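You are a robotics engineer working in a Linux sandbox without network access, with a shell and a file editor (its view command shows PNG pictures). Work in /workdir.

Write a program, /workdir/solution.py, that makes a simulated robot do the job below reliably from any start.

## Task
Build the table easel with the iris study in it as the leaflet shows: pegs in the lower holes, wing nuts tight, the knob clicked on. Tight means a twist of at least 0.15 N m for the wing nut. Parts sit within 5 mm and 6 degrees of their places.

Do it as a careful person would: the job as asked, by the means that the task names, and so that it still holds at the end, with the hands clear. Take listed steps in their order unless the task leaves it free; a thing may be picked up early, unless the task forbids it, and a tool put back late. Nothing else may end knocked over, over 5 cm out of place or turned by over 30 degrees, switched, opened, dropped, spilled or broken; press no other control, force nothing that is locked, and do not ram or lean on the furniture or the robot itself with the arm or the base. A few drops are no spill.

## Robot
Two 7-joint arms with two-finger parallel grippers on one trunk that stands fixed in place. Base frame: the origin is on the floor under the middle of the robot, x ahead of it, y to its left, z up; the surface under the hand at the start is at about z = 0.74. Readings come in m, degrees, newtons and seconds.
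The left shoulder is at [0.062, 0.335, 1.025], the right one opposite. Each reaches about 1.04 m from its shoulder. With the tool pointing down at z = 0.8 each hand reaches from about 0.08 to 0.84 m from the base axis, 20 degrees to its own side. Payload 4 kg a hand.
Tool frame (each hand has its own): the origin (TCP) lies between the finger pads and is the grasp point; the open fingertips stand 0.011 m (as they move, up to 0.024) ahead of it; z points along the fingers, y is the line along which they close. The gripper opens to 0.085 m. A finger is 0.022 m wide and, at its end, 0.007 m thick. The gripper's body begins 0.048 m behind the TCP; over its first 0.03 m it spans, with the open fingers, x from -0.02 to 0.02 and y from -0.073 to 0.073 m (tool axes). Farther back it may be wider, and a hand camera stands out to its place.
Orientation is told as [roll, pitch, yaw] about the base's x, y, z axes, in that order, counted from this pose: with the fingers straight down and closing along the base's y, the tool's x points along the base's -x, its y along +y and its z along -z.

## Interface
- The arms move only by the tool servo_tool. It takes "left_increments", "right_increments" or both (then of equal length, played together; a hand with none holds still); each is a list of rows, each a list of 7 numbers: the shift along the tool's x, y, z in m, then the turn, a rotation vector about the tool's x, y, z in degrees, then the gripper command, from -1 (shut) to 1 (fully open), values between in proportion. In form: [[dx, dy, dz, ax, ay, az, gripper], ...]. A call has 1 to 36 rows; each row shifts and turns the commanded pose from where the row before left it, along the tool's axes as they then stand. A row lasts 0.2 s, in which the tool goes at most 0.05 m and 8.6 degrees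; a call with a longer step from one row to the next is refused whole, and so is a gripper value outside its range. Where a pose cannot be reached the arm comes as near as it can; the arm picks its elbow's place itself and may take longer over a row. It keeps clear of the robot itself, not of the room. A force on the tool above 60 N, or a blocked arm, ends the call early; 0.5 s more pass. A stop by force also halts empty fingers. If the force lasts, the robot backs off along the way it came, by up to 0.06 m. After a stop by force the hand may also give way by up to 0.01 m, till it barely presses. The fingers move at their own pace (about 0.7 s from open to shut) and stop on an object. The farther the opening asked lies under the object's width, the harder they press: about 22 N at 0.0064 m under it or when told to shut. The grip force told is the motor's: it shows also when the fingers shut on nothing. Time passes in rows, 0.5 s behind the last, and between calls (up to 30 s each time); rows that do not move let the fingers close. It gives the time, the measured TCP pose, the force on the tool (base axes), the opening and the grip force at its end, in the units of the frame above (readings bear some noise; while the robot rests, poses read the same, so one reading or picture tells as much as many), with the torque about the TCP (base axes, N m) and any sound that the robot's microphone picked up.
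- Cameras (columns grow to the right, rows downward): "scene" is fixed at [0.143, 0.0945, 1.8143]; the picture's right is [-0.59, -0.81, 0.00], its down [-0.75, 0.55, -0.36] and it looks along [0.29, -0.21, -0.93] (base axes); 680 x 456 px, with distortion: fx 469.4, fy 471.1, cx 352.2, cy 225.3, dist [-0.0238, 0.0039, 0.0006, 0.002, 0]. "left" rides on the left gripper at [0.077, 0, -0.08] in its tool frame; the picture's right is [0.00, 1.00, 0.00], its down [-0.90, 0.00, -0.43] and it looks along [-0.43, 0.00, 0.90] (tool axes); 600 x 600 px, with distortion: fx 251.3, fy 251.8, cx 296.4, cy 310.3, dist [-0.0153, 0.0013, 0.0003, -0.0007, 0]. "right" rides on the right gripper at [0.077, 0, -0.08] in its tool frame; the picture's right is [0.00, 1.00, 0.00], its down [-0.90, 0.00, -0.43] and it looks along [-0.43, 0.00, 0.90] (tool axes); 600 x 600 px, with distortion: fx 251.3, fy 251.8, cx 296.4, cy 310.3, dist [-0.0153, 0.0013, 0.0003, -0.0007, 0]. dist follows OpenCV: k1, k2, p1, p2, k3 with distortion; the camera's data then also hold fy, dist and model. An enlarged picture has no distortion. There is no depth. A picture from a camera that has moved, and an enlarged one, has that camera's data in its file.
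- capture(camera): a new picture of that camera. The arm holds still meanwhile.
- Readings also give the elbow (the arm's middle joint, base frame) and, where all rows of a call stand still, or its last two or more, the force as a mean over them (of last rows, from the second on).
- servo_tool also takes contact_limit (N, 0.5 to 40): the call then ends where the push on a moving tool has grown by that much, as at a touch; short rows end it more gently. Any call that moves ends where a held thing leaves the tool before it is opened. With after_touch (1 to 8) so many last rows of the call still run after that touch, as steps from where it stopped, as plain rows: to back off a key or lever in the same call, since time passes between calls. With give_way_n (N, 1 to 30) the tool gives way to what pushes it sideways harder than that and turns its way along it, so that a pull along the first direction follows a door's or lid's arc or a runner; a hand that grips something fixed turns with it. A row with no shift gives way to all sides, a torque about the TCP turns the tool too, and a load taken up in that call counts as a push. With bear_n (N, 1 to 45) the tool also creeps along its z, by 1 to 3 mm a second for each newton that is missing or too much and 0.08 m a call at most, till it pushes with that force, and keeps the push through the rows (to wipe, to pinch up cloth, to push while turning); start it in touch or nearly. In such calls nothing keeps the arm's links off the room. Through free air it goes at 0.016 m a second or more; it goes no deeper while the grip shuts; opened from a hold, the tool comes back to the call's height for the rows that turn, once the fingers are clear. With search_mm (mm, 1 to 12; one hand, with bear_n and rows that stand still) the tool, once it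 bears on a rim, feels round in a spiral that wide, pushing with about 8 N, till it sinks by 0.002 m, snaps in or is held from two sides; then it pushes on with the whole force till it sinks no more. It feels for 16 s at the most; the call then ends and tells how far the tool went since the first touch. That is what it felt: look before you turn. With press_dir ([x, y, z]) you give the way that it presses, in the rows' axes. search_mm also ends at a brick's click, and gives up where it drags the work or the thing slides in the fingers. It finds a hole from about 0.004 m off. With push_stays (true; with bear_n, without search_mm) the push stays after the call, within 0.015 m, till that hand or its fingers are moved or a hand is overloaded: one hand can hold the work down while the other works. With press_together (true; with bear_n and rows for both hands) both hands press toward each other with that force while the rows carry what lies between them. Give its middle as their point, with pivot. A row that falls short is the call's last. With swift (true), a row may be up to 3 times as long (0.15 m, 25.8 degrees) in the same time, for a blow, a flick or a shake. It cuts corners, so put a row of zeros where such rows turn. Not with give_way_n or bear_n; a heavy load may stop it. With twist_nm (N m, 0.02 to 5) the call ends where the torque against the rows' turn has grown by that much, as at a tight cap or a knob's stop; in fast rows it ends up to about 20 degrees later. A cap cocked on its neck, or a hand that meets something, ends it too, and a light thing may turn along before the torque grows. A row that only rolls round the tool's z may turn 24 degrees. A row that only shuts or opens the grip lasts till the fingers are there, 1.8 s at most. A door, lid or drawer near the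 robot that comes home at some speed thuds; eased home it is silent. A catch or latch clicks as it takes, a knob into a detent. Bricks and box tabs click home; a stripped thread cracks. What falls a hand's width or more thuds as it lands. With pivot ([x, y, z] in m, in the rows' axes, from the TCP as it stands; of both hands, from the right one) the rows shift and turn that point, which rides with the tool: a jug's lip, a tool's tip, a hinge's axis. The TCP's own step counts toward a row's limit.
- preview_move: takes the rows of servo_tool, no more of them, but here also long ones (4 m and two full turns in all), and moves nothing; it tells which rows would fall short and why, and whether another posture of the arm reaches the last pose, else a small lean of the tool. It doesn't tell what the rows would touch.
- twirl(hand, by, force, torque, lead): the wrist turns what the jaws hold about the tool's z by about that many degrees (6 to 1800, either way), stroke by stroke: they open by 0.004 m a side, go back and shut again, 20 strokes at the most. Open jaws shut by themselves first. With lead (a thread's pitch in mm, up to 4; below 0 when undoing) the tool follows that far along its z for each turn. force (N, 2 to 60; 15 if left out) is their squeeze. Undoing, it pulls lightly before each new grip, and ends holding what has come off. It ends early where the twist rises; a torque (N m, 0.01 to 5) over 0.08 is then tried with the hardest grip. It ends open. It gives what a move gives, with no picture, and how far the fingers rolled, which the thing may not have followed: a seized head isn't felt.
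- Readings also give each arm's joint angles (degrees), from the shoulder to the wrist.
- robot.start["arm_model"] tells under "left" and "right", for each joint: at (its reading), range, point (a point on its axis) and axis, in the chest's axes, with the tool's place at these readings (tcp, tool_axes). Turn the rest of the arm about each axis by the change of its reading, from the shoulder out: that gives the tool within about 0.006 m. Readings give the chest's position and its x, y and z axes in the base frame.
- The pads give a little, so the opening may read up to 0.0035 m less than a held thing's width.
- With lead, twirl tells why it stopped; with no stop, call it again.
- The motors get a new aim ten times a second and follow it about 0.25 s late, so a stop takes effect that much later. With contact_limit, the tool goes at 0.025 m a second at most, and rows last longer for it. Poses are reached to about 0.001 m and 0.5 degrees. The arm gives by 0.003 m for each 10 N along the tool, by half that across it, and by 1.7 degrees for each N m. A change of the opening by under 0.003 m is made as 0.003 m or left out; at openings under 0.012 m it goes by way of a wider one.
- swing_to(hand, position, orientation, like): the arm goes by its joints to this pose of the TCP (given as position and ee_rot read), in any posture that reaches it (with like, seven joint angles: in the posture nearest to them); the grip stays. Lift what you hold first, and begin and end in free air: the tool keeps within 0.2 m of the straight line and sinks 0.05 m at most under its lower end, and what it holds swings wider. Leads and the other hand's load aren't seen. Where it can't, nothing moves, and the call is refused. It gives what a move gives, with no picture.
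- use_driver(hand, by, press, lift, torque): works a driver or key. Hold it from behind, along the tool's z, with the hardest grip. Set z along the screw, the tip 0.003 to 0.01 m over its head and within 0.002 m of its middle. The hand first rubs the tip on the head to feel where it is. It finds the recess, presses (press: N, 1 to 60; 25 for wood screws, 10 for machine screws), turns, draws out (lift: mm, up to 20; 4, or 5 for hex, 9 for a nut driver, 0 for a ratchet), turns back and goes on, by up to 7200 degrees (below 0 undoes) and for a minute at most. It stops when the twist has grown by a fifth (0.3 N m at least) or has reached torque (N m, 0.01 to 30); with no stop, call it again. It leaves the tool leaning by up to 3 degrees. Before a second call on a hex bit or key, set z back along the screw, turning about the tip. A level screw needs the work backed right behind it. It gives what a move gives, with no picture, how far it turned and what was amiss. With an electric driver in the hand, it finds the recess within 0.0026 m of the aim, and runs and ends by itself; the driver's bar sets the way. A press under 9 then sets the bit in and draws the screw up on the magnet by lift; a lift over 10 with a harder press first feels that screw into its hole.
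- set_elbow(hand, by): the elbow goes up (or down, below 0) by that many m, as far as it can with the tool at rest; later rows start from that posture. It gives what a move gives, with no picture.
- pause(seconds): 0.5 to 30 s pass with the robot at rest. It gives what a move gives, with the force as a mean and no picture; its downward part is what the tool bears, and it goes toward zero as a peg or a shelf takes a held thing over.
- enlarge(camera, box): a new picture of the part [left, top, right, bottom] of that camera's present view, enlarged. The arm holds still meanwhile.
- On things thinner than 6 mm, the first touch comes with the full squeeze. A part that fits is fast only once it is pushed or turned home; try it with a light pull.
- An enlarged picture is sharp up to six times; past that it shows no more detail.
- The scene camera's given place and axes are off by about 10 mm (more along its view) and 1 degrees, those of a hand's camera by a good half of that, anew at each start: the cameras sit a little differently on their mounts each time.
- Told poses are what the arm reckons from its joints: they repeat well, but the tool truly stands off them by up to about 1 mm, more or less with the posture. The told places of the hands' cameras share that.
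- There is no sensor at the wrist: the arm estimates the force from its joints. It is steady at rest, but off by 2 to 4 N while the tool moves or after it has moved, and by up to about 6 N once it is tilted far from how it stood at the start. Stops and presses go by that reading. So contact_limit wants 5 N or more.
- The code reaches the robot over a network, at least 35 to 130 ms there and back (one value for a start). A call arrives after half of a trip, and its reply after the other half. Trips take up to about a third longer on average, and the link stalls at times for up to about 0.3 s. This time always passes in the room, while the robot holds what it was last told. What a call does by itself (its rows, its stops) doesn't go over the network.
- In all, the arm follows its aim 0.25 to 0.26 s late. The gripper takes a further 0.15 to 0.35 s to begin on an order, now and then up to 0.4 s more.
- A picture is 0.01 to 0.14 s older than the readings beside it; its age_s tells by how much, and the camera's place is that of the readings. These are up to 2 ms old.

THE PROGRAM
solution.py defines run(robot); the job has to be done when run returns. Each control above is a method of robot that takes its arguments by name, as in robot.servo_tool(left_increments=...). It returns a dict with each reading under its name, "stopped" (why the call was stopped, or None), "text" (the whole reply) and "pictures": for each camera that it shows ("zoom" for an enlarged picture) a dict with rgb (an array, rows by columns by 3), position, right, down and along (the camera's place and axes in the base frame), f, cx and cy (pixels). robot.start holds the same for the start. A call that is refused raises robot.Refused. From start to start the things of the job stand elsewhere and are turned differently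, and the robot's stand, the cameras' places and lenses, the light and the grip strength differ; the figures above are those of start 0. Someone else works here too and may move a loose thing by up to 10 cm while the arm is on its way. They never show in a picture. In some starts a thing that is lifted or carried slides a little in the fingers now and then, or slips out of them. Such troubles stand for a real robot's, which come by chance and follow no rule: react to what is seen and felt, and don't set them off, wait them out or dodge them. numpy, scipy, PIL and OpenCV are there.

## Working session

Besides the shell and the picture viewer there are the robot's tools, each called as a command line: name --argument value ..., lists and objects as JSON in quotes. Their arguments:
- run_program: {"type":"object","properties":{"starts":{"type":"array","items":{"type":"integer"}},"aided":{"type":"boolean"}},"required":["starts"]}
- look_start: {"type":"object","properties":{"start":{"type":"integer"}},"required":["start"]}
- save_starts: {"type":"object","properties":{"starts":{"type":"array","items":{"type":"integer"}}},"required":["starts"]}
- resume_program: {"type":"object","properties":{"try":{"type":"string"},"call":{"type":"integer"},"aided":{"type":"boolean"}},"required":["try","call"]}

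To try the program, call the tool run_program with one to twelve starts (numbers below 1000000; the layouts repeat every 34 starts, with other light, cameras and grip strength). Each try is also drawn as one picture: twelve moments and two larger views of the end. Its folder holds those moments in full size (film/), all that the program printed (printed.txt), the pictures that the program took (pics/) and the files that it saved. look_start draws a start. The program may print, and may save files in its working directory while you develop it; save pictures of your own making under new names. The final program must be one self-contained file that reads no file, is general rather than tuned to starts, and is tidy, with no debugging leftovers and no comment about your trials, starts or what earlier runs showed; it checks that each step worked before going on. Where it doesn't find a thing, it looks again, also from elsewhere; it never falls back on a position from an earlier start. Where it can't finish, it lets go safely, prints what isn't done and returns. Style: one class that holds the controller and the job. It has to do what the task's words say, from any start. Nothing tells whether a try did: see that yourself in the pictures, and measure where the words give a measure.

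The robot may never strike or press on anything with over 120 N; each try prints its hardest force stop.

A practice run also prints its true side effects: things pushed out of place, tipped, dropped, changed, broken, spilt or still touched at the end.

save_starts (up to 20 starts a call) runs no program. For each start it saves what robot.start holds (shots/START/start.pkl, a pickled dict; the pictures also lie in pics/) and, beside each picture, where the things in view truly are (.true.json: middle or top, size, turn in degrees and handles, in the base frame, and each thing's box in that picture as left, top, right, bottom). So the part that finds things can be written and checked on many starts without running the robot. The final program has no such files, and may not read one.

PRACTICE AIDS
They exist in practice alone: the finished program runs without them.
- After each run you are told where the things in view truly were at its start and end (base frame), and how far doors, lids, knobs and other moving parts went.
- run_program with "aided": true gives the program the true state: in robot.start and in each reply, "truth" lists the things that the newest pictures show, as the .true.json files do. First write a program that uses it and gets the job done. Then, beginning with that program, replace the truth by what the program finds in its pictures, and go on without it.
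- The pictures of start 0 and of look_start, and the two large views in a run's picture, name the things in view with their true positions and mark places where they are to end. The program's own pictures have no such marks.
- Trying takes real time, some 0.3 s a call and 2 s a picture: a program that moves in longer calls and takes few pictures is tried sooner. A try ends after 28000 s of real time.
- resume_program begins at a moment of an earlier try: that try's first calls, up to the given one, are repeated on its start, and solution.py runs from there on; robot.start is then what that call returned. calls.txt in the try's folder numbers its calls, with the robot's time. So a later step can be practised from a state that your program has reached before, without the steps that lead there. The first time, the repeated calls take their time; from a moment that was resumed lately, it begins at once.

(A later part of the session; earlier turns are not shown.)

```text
truly, at the start (base frame, m): weighted easel sole middle [0.636, 0.031, 0.754], turned -40.0 degrees; easel foot middle [0.527, 0.142, 0.766], turned -32.0 degrees; easel upright middle [0.473, 0.171, 0.749], turned -45.0 degrees; ledge peg middle [0.453, -0.044, 0.747], turned -45.0 degrees; easel foot middle [0.785, -0.054, 0.766], turned -46.0 degrees; easel upright middle [0.816, -0.098, 0.749], turned -50.0 degrees; ledge peg middle [0.51, -0.159, 0.747], turned -64.0 degrees; picture ledge middle [0.853, -0.266, 0.748], turned -173.0 degrees; top rail middle [0.639, -0.269, 0.746], turned -44.0 degrees; easel mast middle [0.44, 0.203, 0.752], turned -139.0 degrees; iris study middle [0.693, 0.097, 0.819], turned -25.0 degrees; picture clamp middle [0.59, -0.089, 0.749], turned -14.0 degrees; brush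 trough middle [0.421, 0.255, 0.748], turned 41.0 degrees; wing nut middle [0.522, -0.005, 0.746], turned -73.0 degrees; wing nut middle [0.69, -0.148, 0.746], turned -105.0 degrees; mast knob middle [0.485, -0.07, 0.748], turned 133.0 degrees
truly, at the end (base frame, m): weighted easel sole middle [0.585, -0.024, 0.754], turned -60.0 degrees; easel foot middle [0.547, 0.034, 0.766], turned -61.0 degrees; easel upright middle [0.551, 0.036, 0.852], turned -62.0 degrees; ledge peg middle [0.542, 0.031, 0.809], turned -61.0 degrees; easel foot middle [0.616, -0.087, 0.766], turned -61.0 degrees; easel upright middle [0.62, -0.085, 0.852], turned -63.0 degrees; ledge peg middle [0.611, -0.09, 0.81], turned -63.0 degrees; picture ledge middle [0.576, -0.03, 0.824], turned -60.0 degrees; top rail middle [0.586, -0.024, 0.936], turned -60.0 degrees; easel mast middle [0.586, -0.024, 0.877], turned -60.0 degrees; iris study middle [0.568, -0.034, 0.895], turned -60.0 degrees; picture clamp middle [0.577, -0.028, 0.972], turned -60.0 degrees; brush trough middle [0.528, -0.056, 0.768], turned -61.0 degrees; wing nut middle [0.551, 0.036, 0.951], turned 82.0 degrees; wing nut middle [0.62, -0.085, 0.951], turned -79.0 degrees; mast knob middle [0.587, -0.023, 1.004], turned 166.0 degrees
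10.75 0.93 F [ 0.4 -0.5 14.9] [ 25.3  45.3 -13.9  41.3   9.8  93.3 145.6] time: 1226.2
[1227 #706]     call servo_tool ['advance', 'click_on', 'run_through'] F [ 0.8 -0.9 15.5] None ['heard: snap'] []
[1227 #706]     OFF ['advance', 'advance', 'click_on', 'run_through'] 11.43 0.86 F [ 0.8 -0.9 15.5] [ 25.3  45.3 -13.9  41.5   9.8  93.2 145.6] time: 1227.4
[1230 #709]   easel 801 0.85 [-0.11 -0.   -0.4  -0.13]
[1230 #709]   above knob [52.    0.96] 257.54 [ -0.06  -0.68  -0.37 -29.83] true [-1.04 -0.73 -1.42]
[1230 #709] PUSHER 8 ('left', 0.036, 4.7, '(0.584,-0.113,0.832) tilt 75 dir 15 camup 0.0') cpu 0.34
[1236 #710]     TRUE ledge peg [-69.3 -14.   69.1  -1.6  86. ]
[1236 #710]     TRUE ledge peg [ 70.  -13.8  69.1  -3.6  86. ]
[1236 #710]     TRUE picture ledge [  0.7 -12.4  84.1   0.4   1. ]
[1243 #712]   easel 1147 0.74 [ 0.1  -0.99 -0.44 -0.56]
[1248 #714]     TRUE ledge peg [ 70.  -10.5  70.6  -1.6  90. ]
[1250 #716]   easel 1154 0.77 [ 0.61  0.14 -0.37 -1.65]
[1250 #716]   pushed; easel moved [ 0.69 -1.08 -0.82] 0.13
[1250 #716]     TRUE ledge peg [-70.  -13.2  69.9  -0.5  86. ]
[1250 #716]     TRUE ledge peg [ 69.4 -10.5  70.9  -1.5  89. ]
[1250 #716]     TRUE picture ledge [ -0.  -11.5  84.9   0.5   1. ]
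[1250 #716] PUSHER 8 ('left', 0.06, 6.9, '(0.513,0.024,0.841) tilt 75 dir 44 camup 0.0') cpu 0.25
[1255 #717]     TRUE ledge peg [-70.  -13.2  69.9  -0.5  86. ]
[1255 #717]     TRUE ledge peg [ 69.4 -10.5  70.9  -1.5  89. ]
[1255 #717]     TRUE picture ledge [ -0.  -11.5  84.9   0.5   1. ]
[1255 #717]     swing 3 left [ 54.  76. -36.  75. 110.  99. 130.] -> [ 59.  50. -22.  74.  74. 113. 137.] off [ 1. -0.  1. -0. -1. -1.  0.] 
[1257 #719]   easel 743 0.72 [ 0.52  0.31 -0.51 -2.07]
[1262 #721]     TRUE ledge peg [-70.3 -11.5  71.4  -0.4  89. ]
[1264 #722]     TRUE ledge peg [-70.3 -11.5  70.4  -0.4  89. ]
[1264 #723]   easel 740 0.72 [-0.18 -0.21  0.52 -2.13]
[1264 #723]   pushed; easel moved [0.31 0.48 0.01] 0.24
[1264 #723]     TRUE ledge peg [-70.1 -11.5  69.9  -0.2  89. ]
[1264 #723]     TRUE ledge peg [ 69.1 -10.4  70.9  -2.2  89. ]
[1264 #723]     TRUE picture ledge [ -0.3 -11.6  84.9   0.8   1. ]
[1272 #725]     swing 2 left [ 67.  55.  -8.  77.  66. 101. 131.] -> [ -7.  34. -44.  84.  39.  94. 123.] off [ 0. -0.  0. -0. -0. -0.  0.] 
[1276 #726]     swing 2 left [ -7.  34. -43.  84.  39.  94. 123.] -> [-80.  13. -80.  90.  13.  88. 115.] off [ 0. -1.  1.  0. -1. -0.  1.] 
The easel is built.
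[1276 #726] END cpu 186.17 wall 1708.28 MB 367

start 26: the program ran to its end; ended at 1395 s after 798 calls; force stops 0; side effects: none; picture: runs/046_start26/film.png
truly, at the start (base frame, m): weighted easel sole middle [0.635, -0.109, 0.754], turned 105.0 degrees; easel foot middle [0.498, -0.015, 0.766], turned -51.0 degrees; easel upright middle [0.508, 0.065, 0.749], turned -45.0 degrees; ledge peg middle [0.489, -0.21, 0.747], turned -45.0 degrees; easel foot middle [0.793, -0.167, 0.766], turned -33.0 degrees; easel upright middle [0.833, -0.249, 0.749], turned -53.0 degrees; ledge peg middle [0.552, -0.239, 0.747], turned -39.0 degrees; picture ledge middle [0.942, -0.297, 0.748], turned -120.0 degrees; top rail middle [0.725, -0.372, 0.746], turned 136.0 degrees; easel mast middle [0.505, 0.123, 0.752], turned -131.0 degrees; iris study middle [0.66, 0.086, 0.819], turned -46.0 degrees; picture clamp middle [0.6, -0.353, 0.749], turned 146.0 degrees; brush trough middle [0.417, 0.11, 0.748], turned 47.0 degrees; wing nut middle [0.446, -0.18, 0.746], turned 137.0 degrees; wing nut middle [0.74, -0.067, 0.746], turned -34.0 degrees; mast knob middle [0.326, -0.064, 0.748], turned 20.0 degrees
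truly, at the end (base frame, m): weighted easel sole middle [0.636, -0.108, 0.754], turned 104.0 degrees; easel foot middle [0.615, -0.042, 0.766], turned -76.0 degrees; easel upright middle [0.62, -0.041, 0.852], turned -77.0 degrees; ledge peg middle [0.643, -0.178, 0.809], turned -75.0 degrees; easel foot middle [0.649, -0.177, 0.766], turned -76.0 degrees; easel upright middle [0.654, -0.175, 0.853], turned -77.0 degrees; ledge peg middle [0.608, -0.043, 0.809], turned -74.0 degrees; picture ledge middle [0.626, -0.111, 0.824], turned -76.0 degrees; top rail middle [0.638, -0.108, 0.936], turned 104.0 degrees; easel mast middle [0.637, -0.107, 0.877], turned -76.0 degrees; iris study middle [0.618, -0.113, 0.896], turned -76.0 degrees; picture clamp middle [0.627, -0.109, 0.973], turned -76.0 degrees; brush trough middle [0.573, -0.124, 0.768], turned 104.0 degrees; wing nut middle [0.619, -0.041, 0.951], turned 63.0 degrees; wing nut middle [0.654, -0.175, 0.951], turned 170.0 degrees; mast knob middle [0.639, -0.107, 1.004], turned -80.0 degrees
', 'click_on', 'run_through'] 5.52 0.51 F [-0.4 -0.2  8.4] [23.1 46.1  6.  38.6 -4.2 94.8 10.9] time: 1346.7
[1348 #779]     OFF ['advance', 'advance', 'click_on', 'run_through'] 6.82 0.51 F [-0.4 -0.1 10. ] [23.1 46.   6.  38.8 -4.2 94.6 10.9] time: 1347.9
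[1349 #780]     call servo_tool ['advance', 'click_on', 'run_through'] F [-0.6 -0.8 11.5] None ['heard: snap'] []
[1349 #780]     OFF ['advance', 'advance', 'click_on', 'run_through'] 7.81 0.51 F [-0.6 -0.8 11.5] [23.1 45.9  6.  39.2 -4.2 94.4 10.9] time: 1349.1
[1350 #781]     OFF ['advance', 'advance', 'click_on', 'run_through'] 5.04 0.42 F [-0.8  0.3 -4.6] [ 22.5  47.6   5.9  31.9  -4.7 100.7  10.3] time: 1350.5
[1352 #783]   easel 1038 0.78 [ 0.04 -0.19  0.1   0.54]
[1352 #783]   above knob [58.    0.79] 257.07 [ 0.25  0.15 -0.36  4.94] true [ 0.35 -0.76 -0.9 ]
[1352 #783] PUSHER 8 ('left', 0.036, 4.2, '(0.610,-0.192,0.832) tilt 75 dir -1 camup -0.0') cpu 0.3
[1358 #784]     TRUE ledge peg [ 70.9 -11.   69.    1.6  86. ]
[1358 #784]     TRUE ledge peg [-68.9 -12.2  69.4   3.6  86. ]
[1358 #784]     TRUE picture ledge [  1.8 -10.8  84.2  -0.4   0. ]
[1358 #784]     swing 2 right [ 22.  48.   6.  32.  -5. 101.  10.] -> [-41.  30. -37.  61.   4.  94.  43.] off [ 1. -0.  2. -0. -1.  0.  1.] 
[1362 #785]     swing 2 right [-41.  30. -36.  61.   3.  94.  44.] -> [-105.   13.  -80.   90.   13.   88.   75.] off [ 1. -2.  3.  0. -1. -0.  2.] 
[1369 #787]   easel 1090 0.77 [ 0.13 -0.7   0.07 -3.15]
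[1377 #791]   easel 1097 0.75 [-0.07  0.02 -0.06  0.26]
[1377 #791]   pushed; easel moved [ 0.04 -0.87  0.01] 0.17
[1377 #791]     TRUE ledge peg [ 70.8 -10.1  68.9   1.8  87. ]
[1377 #791]     TRUE ledge peg [-68.9 -11.8  69.4   3.8  86. ]
[1377 #791]     TRUE picture ledge [  1.7 -10.1  84.2  -0.2   0. ]
[1377 #791] PUSHER 8 ('left', 0.036, 4.3, '(0.571,-0.044,0.831) tilt 75 dir 29 camup -0.0') cpu 0.34
[1381 #792]     TRUE ledge peg [ 70.8 -10.1  68.9   1.8  87. ]
[1381 #792]     TRUE ledge peg [-68.9 -11.8  69.4   3.8  86. ]
[1381 #792]     TRUE picture ledge [  1.7 -10.1  84.2  -0.2   0. ]
[1381 #793]   easel 640 0.69 [ 1.35 -0.09  0.26  1.27]
[1388 #797]   easel 646 0.7 [-0.14  0.04  0.12 -0.66]
[1388 #797]   pushed; easel moved [ 1.22 -0.07  0.38] 0.03
[1388 #797]     TRUE ledge peg [ 69.6 -10.1  68.6   0.7  87. ]
[1388 #797]     TRUE ledge peg [-69.9 -10.8  69.    1.7  88. ]
[1388 #797]     TRUE picture ledge [  0.5 -10.1  83.8  -0.3   0. ]
The easel is built.
[1395 #798] END cpu 211.82 wall 1874.83 MB 361

start 27: the program ran to its end; ended at 690 s after 335 calls; force stops 0; side effects: none; picture: runs/046_start27/film.png
truly, at the start (base frame, m): weighted easel sole middle [0.636, -0.12, 0.754], turned -44.0 degrees; easel foot middle [0.545, 0.025, 0.766], turned -50.0 degrees; easel upright middle [0.485, 0.039, 0.749], turned -46.0 degrees; ledge peg middle [0.481, -0.076, 0.747], turned -66.0 degrees; easel foot middle [0.776, -0.2, 0.766], turned -42.0 degrees; easel upright middle [0.808, -0.234, 0.749], turned -45.0 degrees; ledge peg middle [0.573, -0.165, 0.747], turned -47.0 degrees; picture ledge middle [0.864, -0.286, 0.748], turned -147.0 degrees; top rail middle [0.785, -0.417, 0.746], turned 132.0 degrees; easel mast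 middle [0.485, 0.088, 0.752], turned -136.0 degrees; iris study middle [0.642, -0.009, 0.819], turned -51.0 degrees; picture clamp middle [0.679, -0.33, 0.749], turned 39.0 degrees; brush trough middle [0.498, 0.179, 0.748], turned -129.0 degrees; wing nut middle [0.539, -0.217, 0.746], turned 160.0 degrees; wing nut middle [0.764, -0.121, 0.746], turned 145.0 degrees; mast knob middle [0.517, -0.163, 0.748], turned 149.0 degrees
truly, at the end (base frame, m): weighted easel sole middle [0.636, -0.12, 0.754], turned -44.0 degrees; easel foot middle [0.545, 0.025, 0.766], turned -50.0 degrees; easel upright middle [0.485, 0.039, 0.749], turned -46.0 degrees; ledge peg middle [0.481, -0.076, 0.747], turned -66.0 degrees; easel foot middle [0.776, -0.2, 0.766], turned -42.0 degrees; easel upright middle [0.808, -0.234, 0.749], turned -45.0 degrees; ledge peg middle [0.421, -0.103, 0.747], turned -180.0 degrees; picture ledge middle [0.864, -0.286, 0.748], turned -147.0 degrees; top rail middle [0.785, -0.417, 0.746], turned 132.0 degrees; easel mast middle [0.485, 0.088, 0.752], turned -136.0 degrees; iris study middle [0.642, -0.009, 0.819], turned -51.0 degrees; picture clamp middle [0.679, -0.33, 0.749], turned 39.0 degrees; brush trough middle [0.498, 0.179, 0.748], turned -129.0 degrees; wing nut middle [0.53, -0.223, 0.749], turned 41.0 degrees; wing nut middle [0.764, -0.121, 0.746], turned 145.0 degrees; mast knob middle [0.517, -0.163, 0.748], turned 149.0 degrees
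-0. -0.] 
[588 #284]   look nut mark 0.22 True share 0.29 scores [-12, -20, -8, -9, -19, -23, -19, -26, -25, -22] up [0. 0. 1.] moved [-0.02  0.23] 3.74 true [-1.65  0.87  0.1 ]
[588 #284]   LOSE nut disbelieve
With 0 parts in place: the nut is not where it was.
[588 #285]   detect right 0.72 [] cpu 0.67
[598 #286]     swing 3 right [12. 37. -0. 96.  0. 47. 29.] -> [ -40.    2.    0.   92.    0.   86. -150.] off [ 8. -0.  9.  0. -0. -0.  1.] 
[598 #287]   detect scene 0.72 [] cpu 0.78
[607 #292]   detect right 0.72 [] cpu 1.16
[607 #292]   detect right 0.66 [] cpu 1.35
[615 #294]   detect scene 0.66 [] cpu 1.28
[615 #295]   detect scene 0.66 [('nut', [0.528, -0.223, 0.749])] cpu 1.58
[615 #295] PLAN 0 nut right stage 2.99 w 13 (0.528,-0.223,0.767) tilt 0 dir 0 camup 0.0 | (0.460,-0.040,0.767) tilt 0 dir 0 camup 0.0 cpu 0.07
[621 #297]   look nut mark 0.3 True share 0.24 scores [-12, -11, -20, -23, -11, -24, -23, -25, -11, -16] up [0. 0. 1.] moved [ 2.39 -2.57] 3.06 true [-0.57  2.61  0.1 ]
[621 #297]   LOSE nut disbelieve
With 0 parts in place: the nut is not where it was.
[621 #298]   detect right 0.72 [] cpu 0.64
[625 #300]   detect scene 0.72 [] cpu 0.88
[634 #305]   detect right 0.72 [] cpu 0.85
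[634 #305]   detect right 0.66 [] cpu 1.12
[641 #307]   detect scene 0.66 [] cpu 1.23
[641 #308]   detect scene 0.66 [] cpu 1.16
[641 #309]   detect scene 0.66 [] cpu 1.2
[641 #310]   detect scene 0.66 [] cpu 1.24
[641 #311]   detect scene 0.66 [] cpu 0.58
[641 #312]   detect scene 0.66 [] cpu 1.17
[641 #313]   detect scene 0.66 [] cpu 0.41
[641 #314]   detect scene 0.66 [] cpu 0.12
[652 #316]   detect right 0.66 [] cpu 1.03
[655 #318]   detect right 0.66 [] cpu 0.55
[658 #320]   detect right 0.66 [] cpu 0.9
[661 #322]   detect right 0.66 [] cpu 0.61
[664 #324]   detect right 0.66 [] cpu 0.6
[672 #327]   detect left 0.66 [] cpu 0.42
[679 #330]   detect right 0.66 [] cpu 0.46
[682 #332]   detect right 0.66 [] cpu 0.38
[682 #332] PLAN 0 clamp right stage 0.94 w 52 (0.681,-0.335,0.762) tilt 0 dir -51 camup 0.0 | (0.360,-0.040,0.762) tilt 0 dir 30 camup 0.0 cpu 0.68
[685 #334]   look clamp mark 0.27 True share 0.29 scores [-32, -31, -31, -21, -44, -42, -87, -64] up [0. 0. 1.] moved [-1.22 -0.18] 0.07 true [3.72 5.37 0.  ]
[685 #334]   LOSE clamp disbelieve
With 0 parts in place: the clamp is not where it was.
Not done: sole, foot, foot, upright, upright, peg, peg, trough, ledge, rail, nut, nut, mast, study, clamp, knob.
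[690 #335] END cpu 196.04 wall 940.89 MB 320

start 28: the program ran to its end; ended at 1324 s after 739 calls; force stops 0; side effects: none; picture: runs/046_start28/film.png
truly, at the start (base frame, m): weighted easel sole middle [0.677, -0.033, 0.754], turned 51.0 degrees; easel foot middle [0.475, 0.067, 0.766], turned -43.0 degrees; easel upright middle [0.463, 0.163, 0.749], turned -40.0 degrees; ledge peg middle [0.41, -0.059, 0.747], turned -22.0 degrees; easel foot middle [0.731, -0.093, 0.766], turned -51.0 degrees; easel upright middle [0.773, -0.128, 0.749], turned -45.0 degrees; ledge peg middle [0.49, -0.145, 0.747], turned -58.0 degrees; picture ledge middle [0.841, -0.277, 0.748], turned -137.0 degrees; top rail middle [0.654, -0.268, 0.746], turned 171.0 degrees; easel mast middle [0.416, 0.185, 0.752], turned -133.0 degrees; iris study middle [0.698, 0.135, 0.819], turned -26.0 degrees; picture clamp middle [0.336, 0.033, 0.749], turned 49.0 degrees; brush trough middle [0.406, 0.24, 0.748], turned 45.0 degrees; wing nut middle [0.546, -0.105, 0.746], turned 131.0 degrees; wing nut middle [0.817, -0.2, 0.746], turned -157.0 degrees; mast knob middle [0.553, 0.05, 0.748], turned 164.0 degrees
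truly, at the end (base frame, m): weighted easel sole middle [0.562, -0.044, 0.754], turned -16.0 degrees; easel foot middle [0.494, -0.029, 0.766], turned -16.0 degrees; easel upright middle [0.495, -0.025, 0.852], turned 162.0 degrees; ledge peg middle [0.492, -0.035, 0.809], turned -16.0 degrees; easel foot middle [0.628, -0.068, 0.766], turned -16.0 degrees; easel upright middle [0.629, -0.063, 0.852], turned 162.0 degrees; ledge peg middle [0.626, -0.074, 0.809], turned -17.0 degrees; picture ledge middle [0.559, -0.054, 0.824], turned -16.0 degrees; top rail middle [0.562, -0.043, 0.936], turned 164.0 degrees; easel mast middle [0.563, -0.043, 0.877], turned -16.0 degrees; iris study middle [0.557, -0.063, 0.896], turned -16.0 degrees; picture clamp middle [0.56, -0.053, 0.972], turned -16.0 degrees; brush trough middle [0.543, -0.107, 0.768], turned -16.0 degrees; wing nut middle [0.495, -0.025, 0.951], turned -160.0 degrees; wing nut middle [0.629, -0.063, 0.951], turned 38.0 degrees; mast knob middle [0.563, -0.041, 1.004], turned 178.0 degrees
[1275 #723]   easel 1381 0.84 [ 0.21 -0.44  0.2  -0.99  1.71  0.13 -0.1   1.05 -4.47 -0.93]
[1275 #723] PUSHER 8 ('right', 0.036, 3.1, '(0.619,-0.106,0.832) tilt 75 dir 74 camup -0.0') cpu 0.34
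[1284 #724]     TRUE ledge peg [-70.9 -14.4  68.8  -1.3  86. ]
[1284 #724]     TRUE ledge peg [ 67.9 -12.8  68.8  -1.3  86. ]
[1284 #724]     TRUE picture ledge [ -1.1 -11.4  83.8   0.7   0. ]
[1286 #725]     swing 2 right [ 56.  15.  15.  78.  10.  73. -74.] -> [  14.   24.   -4.   85.  -30.   72. -113.] off [ 0. -0.  1.  0. -0. -0.  0.] 
[1289 #726]     swing 2 right [  14.   24.   -3.   85.  -30.   72. -112.] -> [ -29.   32.  -22.   92.  -70.   71. -152.] off [-0. -0. -0.  0.  0. -0.  0.] 
[1291 #728]   easel 1007 0.67 [ 0.38  0.16 -1.06  1.08]
[1295 #729]     TRUE ledge peg [-71.3 -14.5  69.9  -1.4  86. ]
[1295 #729]     TRUE ledge peg [ 67.5 -13.   69.9  -1.4  86. ]
[1295 #729]     TRUE picture ledge [ -1.5 -11.5  84.9   0.6   0. ]
[1297 #730]     TRUE ledge peg [ 68.2 -11.8  70.9  -0.4  88. ]
[1299 #731]     TRUE ledge peg [ 68.2 -11.8  69.9  -0.4  89. ]
[1299 #732]   easel 1000 0.66 [-0.07 -0.07  0.33  0.78]
[1299 #732]   pushed; easel moved [ 0.33  0.25 -0.73] 0.11
[1299 #732]     TRUE ledge peg [-71.2 -14.4  69.5  -1.4  86. ]
[1299 #732]     TRUE ledge peg [ 68.2 -11.8  69.5  -0.4  89. ]
[1299 #732]     TRUE picture ledge [ -1.4 -11.5  84.5   0.6   0. ]
[1299 #732] PUSHER 8 ('right', 0.036, 2.7, '(0.478,-0.069,0.831) tilt 75 dir 89 camup -0.0') cpu 0.34
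[1302 #733]     TRUE ledge peg [-71.2 -14.4  69.5  -1.4  86. ]
[1302 #733]     TRUE ledge peg [ 68.2 -11.8  69.5  -0.4  89. ]
[1302 #733]     TRUE picture ledge [ -1.4 -11.5  84.5   0.6   0. ]
[1302 #734]   easel 683 0.76 [ 0.47  0.1  -0.63 -6.58]
[1308 #736]     TRUE ledge peg [-71.7 -10.8  71.2  -0.   87. ]
[1308 #736]     TRUE ledge peg [ 67.6 -10.5  71.2  -1.   89. ]
[1310 #737]     TRUE ledge peg [-71.7 -10.8  70.2  -0.   87. ]
[1310 #737]     TRUE ledge peg [ 67.8 -11.5  70.2  -1.   88. ]
[1310 #738]   easel 692 0.77 [-0.05  0.3   0.28 -9.02]
[1310 #738]   pushed; easel moved [ 0.29  1.88 -0.35] 0.89
[1310 #738]     TRUE ledge peg [-71.6 -12.2  69.9   0.5  87. ]
[1310 #738]     TRUE ledge peg [ 68.  -11.5  69.9  -0.5  88. ]
[1310 #738]     TRUE picture ledge [ -1.9 -11.4  84.9   0.5   0. ]
[1324 #739]     swing 3 right [ -27.   63.  -20.  112.  -67.   60. -103.] -> [-59.   3. -20.  91.   1.  86. 129.] off [-3.  0. -3. -0.  0.  0. -0.] 
The easel is built.
[1324 #739] END cpu 206.64 wall 1748.78 MB 385

start 29: the program ran to its end; ended at 1240 s after 698 calls; force stops 0; side effects: none; picture: runs/046_start29/film.png
truly, at the start (base frame, m): weighted easel sole middle [0.636, 0.014, 0.754], turned 47.0 degrees; easel foot middle [0.571, 0.093, 0.766], turned -60.0 degrees; easel upright middle [0.503, 0.19, 0.749], turned -47.0 degrees; ledge peg middle [0.456, -0.016, 0.747], turned -51.0 degrees; easel foot middle [0.809, -0.011, 0.766], turned -51.0 degrees; easel upright middle [0.825, -0.102, 0.749], turned -46.0 degrees; ledge peg middle [0.565, -0.126, 0.747], turned -32.0 degrees; picture ledge middle [0.959, -0.15, 0.748], turned 152.0 degrees; top rail middle [0.673, -0.203, 0.746], turned -17.0 degrees; easel mast middle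 [0.48, 0.242, 0.752], turned -130.0 degrees; iris study middle [0.662, 0.217, 0.819], turned -34.0 degrees; picture clamp middle [0.408, 0.042, 0.749], turned 50.0 degrees; brush trough middle [0.433, 0.267, 0.748], turned 47.0 degrees; wing nut middle [0.708, -0.085, 0.746], turned 109.0 degrees; wing nut middle [0.494, -0.069, 0.746], turned 46.0 degrees; mast knob middle [0.284, 0.147, 0.748], turned 1.0 degrees
truly, at the end (base frame, m): weighted easel sole middle [0.56, 0.074, 0.754], turned 44.0 degrees; easel foot middle [0.607, 0.126, 0.766], turned -136.0 degrees; easel upright middle [0.61, 0.123, 0.853], turned -137.0 degrees; ledge peg middle [0.602, 0.132, 0.809], turned -133.0 degrees; easel foot middle [0.507, 0.029, 0.766], turned -136.0 degrees; easel upright middle [0.511, 0.026, 0.852], turned 43.0 degrees; ledge peg middle [0.502, 0.034, 0.809], turned -134.0 degrees; picture ledge middle [0.553, 0.082, 0.824], turned -136.0 degrees; top rail middle [0.56, 0.074, 0.936], turned 45.0 degrees; easel mast middle [0.56, 0.074, 0.877], turned 45.0 degrees; iris study middle [0.546, 0.089, 0.896], turned -136.0 degrees; picture clamp middle [0.553, 0.083, 0.973], turned -135.0 degrees; brush trough middle [0.515, 0.122, 0.768], turned 44.0 degrees; wing nut middle [0.61, 0.122, 0.951], turned -166.0 degrees; wing nut middle [0.511, 0.026, 0.951], turned 89.0 degrees; mast knob middle [0.561, 0.074, 1.004], turned -79.0 degrees
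0.88 F [-0.1 -0.3 10.9] [ 17.   36.8 -20.6  58.4  12.   85.8 145.8] time: 1193.7
[1195 #679]     OFF ['advance', 'advance', 'click_on', 'run_through'] 8.62 0.95 F [-0.3 -0.5 13.8] [ 16.9  36.7 -20.6  58.6  12.   85.6 145.8] time: 1194.9
[1196 #680]     call servo_tool ['advance', 'click_on', 'run_through'] F [-0.3 -0.4 13.5] None ['heard: snap'] []
[1196 #680]     OFF ['advance', 'advance', 'click_on', 'run_through'] 9.22 0.95 F [-0.3 -0.4 13.5] [ 16.9  36.8 -20.6  58.7  12.   85.5 145.8] time: 1196.2
[1199 #683]   easel 768 0.75 [-0.12 -0.1   0.12  1.56]
[1199 #683]   above knob [51.    0.82] 258.21 [  0.6    0.5   -0.41 -43.63] true [ 0.9  -1.35 -2.44]
[1199 #683] PUSHER 8 None cpu 0.33
[1199 #683] PUSHER 6 ('left', 0.036, 4.8, '(0.476,0.060,0.832) tilt 75 dir -76 camup 0.0') cpu 0.36
[1209 #684]     TRUE ledge peg [-69.9 -11.5  68.8   2.7  85. ]
[1209 #684]     TRUE ledge peg [ 70.1 -11.2  68.7   1.7  86. ]
[1209 #684]     TRUE picture ledge [ 0.8 -9.2 83.8 -0.3  0. ]
[1209 #685]   easel 1196 0.74 [ 0.52  1.2  -0.55 -3.73]
[1217 #689]   easel 1193 0.74 [ 0.08 -0.02 -0.09 -0.57]
[1217 #689]   pushed; easel moved [ 0.56  0.86 -0.64] 0.25
[1217 #689]     TRUE ledge peg [-70.4 -12.9  69.4   2.9  85. ]
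[1217 #689]     TRUE ledge peg [ 70.3 -11.4  69.4   1.9  86. ]
[1217 #689]     TRUE picture ledge [  0.3 -10.4  84.4  -0.1   0. ]
[1217 #689] PUSHER 8 ('left', 0.036, 3.3, '(0.580,0.155,0.831) tilt 75 dir -46 camup -0.0') cpu 0.37
[1221 #690]     TRUE ledge peg [-70.4 -12.9  69.4   2.9  85. ]
[1221 #690]     TRUE ledge peg [ 70.3 -11.4  69.4   1.9  86. ]
[1221 #690]     TRUE picture ledge [  0.3 -10.4  84.4  -0.1   0. ]
[1221 #691]   easel 916 0.73 [-4.17  0.36 -0.3   1.05]
[1229 #695]   easel 921 0.71 [-0.4  -0.12  0.31 -0.32]
[1229 #695]   pushed; easel moved [0.43 0.2  0.01] 0.04
[1229 #695]     TRUE ledge peg [-70.2 -12.4  69.4   2.9  86. ]
[1229 #695]     TRUE ledge peg [ 69.9 -11.7  69.4   1.9  86. ]
[1229 #695]     TRUE picture ledge [ -0.2 -10.6  84.4  -0.1   0. ]
[1235 #696]     swing 2 left [ -23.   63.   -8.  134. -121.   77.  108.] -> [-52.  38. -44. 112. -54.  82. 112.] off [ 0.  0.  0.  0. -0.  0.  0.] 
[1238 #697]     swing 1 left [-51.  38. -44. 112. -54.  82. 112.] -> [-66.  26. -62. 101. -20.  85. 114.] off [ 0. -0.  1.  0. -0.  0.  0.] 
[1240 #698]     swing 1 left [-66.  26. -61. 101. -21.  85. 114.] -> [-80.  13. -80.  90.  13.  88. 115.] off [ 1. -0.  1. -0. -0.  0.  0.] 
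The easel is built.
[1240 #698] END cpu 189.62 wall 1725.73 MB 359
```

```bash
cd /workdir; ls; ls runs | tail -12; cat dev/show.sh; wc -l src/*; cat build.sh
```

```text
build.sh
dev
old
pics
runs
shots
solution.py
src
start0
045_start7
045_start9
046_start20
046_start21
046_start22
046_start23
046_start24
046_start25
046_start26
046_start27
046_start28
046_start29
#!/bin/bash
# show.sh run t0 t1 [width]
awk -v a=$2 -v b=$3 '{ if (match($0,/^\[[0-9]+/)) t=substr($0,2,RLENGTH-1)+0; if (t>=a && t<=b) print }' /workdir/runs/$1/printed.txt | sed -E 's/stopped in row ([0-9]+) \([a-z]+ hand\): the force.*/STOP row \1/; s/  +/ /g; s/\[ /[/g; s/ time: .*//; s/call servo_tool //' | grep -v "verify" | cut -c1-${4:-170}
   199 src/a_geom.py
   205 src/b_arm.py
   184 src/c_vision.py
   201 src/d_parts.py
   200 src/e_find.py
   113 src/m_class.py
   204 src/n_move.py
   408 src/o_plan.py
   106 src/p_look.py
    90 src/q_calib.py
   239 src/r_survey.py
   629 src/s_handle.py
   125 src/t_job.py
  2903 total
#!/bin/bash
# usage: build.sh [dev files...]
cd /workdir; cat src/[a-z]_*.py "$@" > solution.py; python3 -c "import ast;ast.parse(open('/workdir/solution.py').read())"; wc -l solution.py
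```

```bash
cd /workdir; head -c 7000 runs/046_start27/printed.txt
```

```text
[6 #2]     swing 3 right [  32.   31.   57.   84.  -27.   79. -154.] -> [ -40.    2.    0.   92.    0.   86. -150.] off [ 4. -0.  4. -0. -0.  0.  0.] 
[33 #19]   detect left 0.7 [('foot', [0.554, 0.03, 0.766]), ('upright', [0.494, 0.044, 0.749]), ('peg', [0.582, -0.164, 0.747]), ('peg', [0.488, -0.073, 0.747]), ('trough', [0.503, 0.181, 0.748]), ('nut', [0.547, -0.216, 0.746]), ('mast', [0.495, 0.096, 0.752]), ('knob', [0.525, -0.162, 0.748])] cpu 6.44
[33 #19] calibrate 3393 0.79
[33 #19]   detect scene 0.75 [('sole', [0.635, -0.121, 0.754]), ('foot', [0.545, 0.026, 0.766]), ('upright', [0.486, 0.04, 0.749]), ('peg', [0.572, -0.165, 0.747]), ('peg', [0.48, -0.075, 0.747]), ('trough', [0.5, 0.18, 0.748]), ('nut', [0.537, -0.217, 0.746]), ('nut', [0.764, -0.122, 0.746]), ('mast', [0.486, 0.089, 0.752]), ('study', [0.642, -0.01, 0.819]), ('clamp', [0.676, -0.329, 0.749])] cpu 15.41
[33 #19]   detect scene 0.75 [('foot', [0.773, -0.201, 0.766]), ('ledge', [0.86, -0.286, 0.748]), ('rail', [0.78, -0.417, 0.746])] cpu 4.81
[33 #19]   detect scene 0.75 [('upright', [0.805, -0.234, 0.749])] cpu 1.15
[33 #19]   detect left 0.75 [('knob', [0.516, -0.163, 0.748])] cpu 2.07
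[33 #19] calibrate 7425 0.69
[33 #19] survey done; missing [] mounts [ 4.84 -4.55  2.45  0.52  0.19  0.08] [-2.22 -2.64 -5.82 -0.29  0.25 -0.06]
[33 #19] site [ 0.64 -0.2 ] -120.0 done 0 cpu 16.9
[33 #19] PLAN 0 peg right stage 3.66 w 14 (0.565,-0.172,0.766) tilt 0 dir 9 camup 0.0 | (0.420,-0.109,0.766) tilt 0 dir 90 camup 0.0 cpu 2.27
[67 #20]     swing 3 right [ 32.  55. -44.  66.  64. 101.  15.] -> [17. 42.  0. 86.  0. 52. 25.] off [-0. -0.  0.  0.  0.  0.  0.] 
[67 #21]   look peg mark 0.5 True share 0.38 scores [-2, -1, -3, -9, -6] up [0. 1. 0.] moved [1.42 1.58] 0.4 true [-0.32 -1.11  0.  ]
[67 #21]   LOSE peg disbelieve
With 0 parts in place: the peg is not where it was.
[67 #22]   detect right 0.72 [('peg', [0.475, -0.065, 0.747])] cpu 0.65
[67 #22] PLAN 0 nut right stage 1.21 w 34 (0.539,-0.213,0.764) tilt 0 dir 59 camup 0.0 | (0.422,-0.106,0.764) tilt 58 dir 110 camup 0.8 cpu 0.16
[70 #24]   look nut mark 0.79 True share 0.66 scores [-19, -21, 28, -4, -23, 1] up [-0.  1.  0.] moved [-4.15  0.64] 0.2 true [ 5.78 -4.26 -0.5 ]
[70 #24]   verify right 
[70 #25]   LOSE peg verify
With 0 parts in place: the peg is not where it was.
[70 #26]   detect right 0.72 [] cpu 0.6
[82 #27]     swing 3 right [ 9. 38. -8. 94.  7. 47. 50.] -> [ -40.    2.    0.   92.    0.   86. -150.] off [ 9. -0. 10.  0. -0. -0.  1.] 
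[82 #28]   detect scene 0.72 [] cpu 0.79
[92 #32]     OFF ['bring', 'park', 'travel', 'run_through'] 3.79 0.33 F [0.4 0.3 0.3] [ -29.2    2.5   11.7   91.7   -0.7   85.9 -148.8] time: 92.0
[95 #34]   detect right 0.72 [] cpu 0.8
[95 #34]   detect left 0.66 [('peg', [0.572, -0.164, 0.747])] cpu 0.89
[95 #34] PLAN 0 peg right stage 3.61 w 14 (0.566,-0.171,0.766) tilt 0 dir 50 camup -0.0 | (0.420,-0.109,0.766) tilt 0 dir 90 camup -0.0 cpu 0.49
[104 #37]   look peg mark 0.27 True share 0.42 scores [-9, -3, -15, -19, 2] up [ 0.  1. -0.] moved [1.67 1.09] 0.72 true [-0.27  2.24  0.  ]
[104 #37]   LOSE peg disbelieve
With 0 parts in place: the peg is not where it was.
[104 #38]   detect right 0.72 [] cpu 0.53
[108 #40]   detect scene 0.72 [] cpu 0.68
[117 #45]   detect right 0.72 [] cpu 0.69
[117 #45]   detect right 0.66 [] cpu 0.71
[123 #47]   detect scene 0.66 [] cpu 0.79
[123 #48]   detect scene 0.66 [] cpu 0.99
[123 #49]   detect scene 0.66 [] cpu 0.84
[123 #50]   detect scene 0.66 [] cpu 0.86
[123 #51]   detect scene 0.66 [] cpu 0.44
[123 #52]   detect scene 0.66 [] cpu 0.69
[123 #53]   detect scene 0.66 [] cpu 0.4
[123 #54]   detect scene 0.66 [] cpu 0.09
[132 #55]     OFF ['look_around', 'bring', 'travel', 'run_through'] 3.19 0.3 F [ 0.8 -0.1  0.7] [  11.2   35.6  -14.8   74.6    9.1   71.1 -146.1] time: 132.1
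[132 #56]   detect right 0.66 [] cpu 0.81
[134 #58]   detect right 0.66 [] cpu 0.42
[137 #60]   detect right 0.66 [] cpu 0.55
[141 #62]   detect right 0.66 [] cpu 0.61
[145 #64]   detect right 0.66 [] cpu 0.55
[152 #67]   detect left 0.66 [] cpu 0.51
[159 #70]   detect right 0.66 [] cpu 0.39
[162 #72]   detect right 0.66 [] cpu 0.41
[162 #72] PLAN 0 nut right stage 1.5 w 34 (0.535,-0.208,0.764) tilt 0 dir 65 camup 0.0 | (0.422,-0.106,0.764) tilt 58 dir 110 camup 0.8 cpu 0.1
[171 #73]     swing 3 right [ 17.  68.   0.  32.  35.  56. -91.] -> [ 27.  39.  20.  95. -17.  49.  70.] off [ 0.  0.  1. -0. -0.  1.  0.] 
[171 #74]   look nut mark 0.82 True share 0.73 scores [35, 37, 36, 26, 35, 5] up [-0.  1.  0.] moved [0.73 0.07] 0.55 true [ 5.13 -4.36 -0.5 ]
[171 #74]   verify right 
[171 #75]   verify scene sole 0.80, foot 0.87, foot 0.80, upright 0.83, upright 0.80, peg 0.67, trough 0.92, ledge 0.84, rail 0.91, (nut 0.00), nut 0.84, mast 0.93, study 0.83, (clamp 0.00), (knob 0.71)
[176 #77]     OFF ['pick', 'push', 'push', 'go'] 3.6 0.73 F [ 0.3 -0.3  6.4] [ 25.   45.5  16.9  98.1 -19.1  38.6  72.5] time: 176.2
[176 #77]   push pick left 3.6 F [ 0.3 -0.3  6.4]
[177 #78]     OFF ['advance', 'advance', 'pick', 'set_jaws'] 9.31 1.3 F [ 1.2 -0.5 15.2] [ 25.1  44.8  17.1  98.2 -19.   38.6  72.4] time: 177.3
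[179 #79]     OFF ['advance', 'advance', 'pick', 'set_jaws'] 12.11 1.77 F [0.5 0.3 0.7] [ 25.4  44.4  17.2  98.4 -18.7  38.2  72.2] time: 179.3
[179 #79]   LOSE nut pick
With 0 parts in place: the nut did not come between the fingers.
[181 #80]     OFF ['<genexpr>', 'push', 'push', 'go'] 11.36 1.36 F [0.5 0.3 0.7] [ 24.9  44.1  17.2  96.2 -17.9  43.8  71.5] time: 180.9
[181 #80]   push <genexpr> left 11.36 F [0.5 0.3 0.7]
[184 #82]   detect right 0.72 [('peg', [0.568, -0.159, 0.747]), ('nut', [0.535, -0.199, 0.746])] cpu 1.5
[184 #82] PLAN 0 peg right stage 3.61 w 14 (0.561,-0.165,0.766) tilt 0 dir -20 camup 0.0 | (0.420,-0.109,0.766) tilt 0 dir 90 camup 0.0 cpu 0.54
[187 #84]   look peg mark 0.65 True share 0.62 scores [18, 1, 0, -7, -13] up [0. 1. 0.] moved [1.79 0.64] 3.87 true [ 2.67 -6.32  0.  ]
[187 #84]   LOSE knob verify
With 0 parts in place: the knob is not where it was.
[187 #85]   detect right 0.72 [('knob', [0.513, -0.155, 0.748])] cpu 1.15
[187 #85] PLAN 0 peg right stage 3.52 w 14 (0.564,-0.165,0.766) tilt 0 dir -27 camup 0.0 | (0.420,-0.109,0.766) tilt 0 dir 90 camup 0.0 cpu 0.54
[190 #87]   look peg mark 0.64 True share 0.6 scores [17, 0, -1, -4, -5] up [0. 1. 0.] moved [-0.44  0.08] 0.14 true [ 3.12 -6.4   0.  ]
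[190 #87]   verify right 
[190 #88]   verify scene (sole 0.88), foot 0.82, (foot 1.00), upright 0.83, (upright 0.87), (peg 0.00), peg 0.71, trough 0.92, ledge 0.80, rail 0.88, (nut 0.00), nut 0.84, mast 0.93, study 0.84, (clamp 0.00), (knob 0.00)
[199 #94]   hold False 101 0.13 slid [0. 0. 0.] [0. 0. 0.] true [-0.93 -4.    0.51]
[204 #96]     call servo_tool ['push', 'push'] F [0.4 0.  1.7] stopped in row 4 (right hand): the force on the tool changed by as muc [] []
[206 #99]   look peg mark 0.75 True share 0.67 scores [-18, -11, -16, 23, -11] up [0. 1. 0.] moved [-1.92  0.78] 0
```

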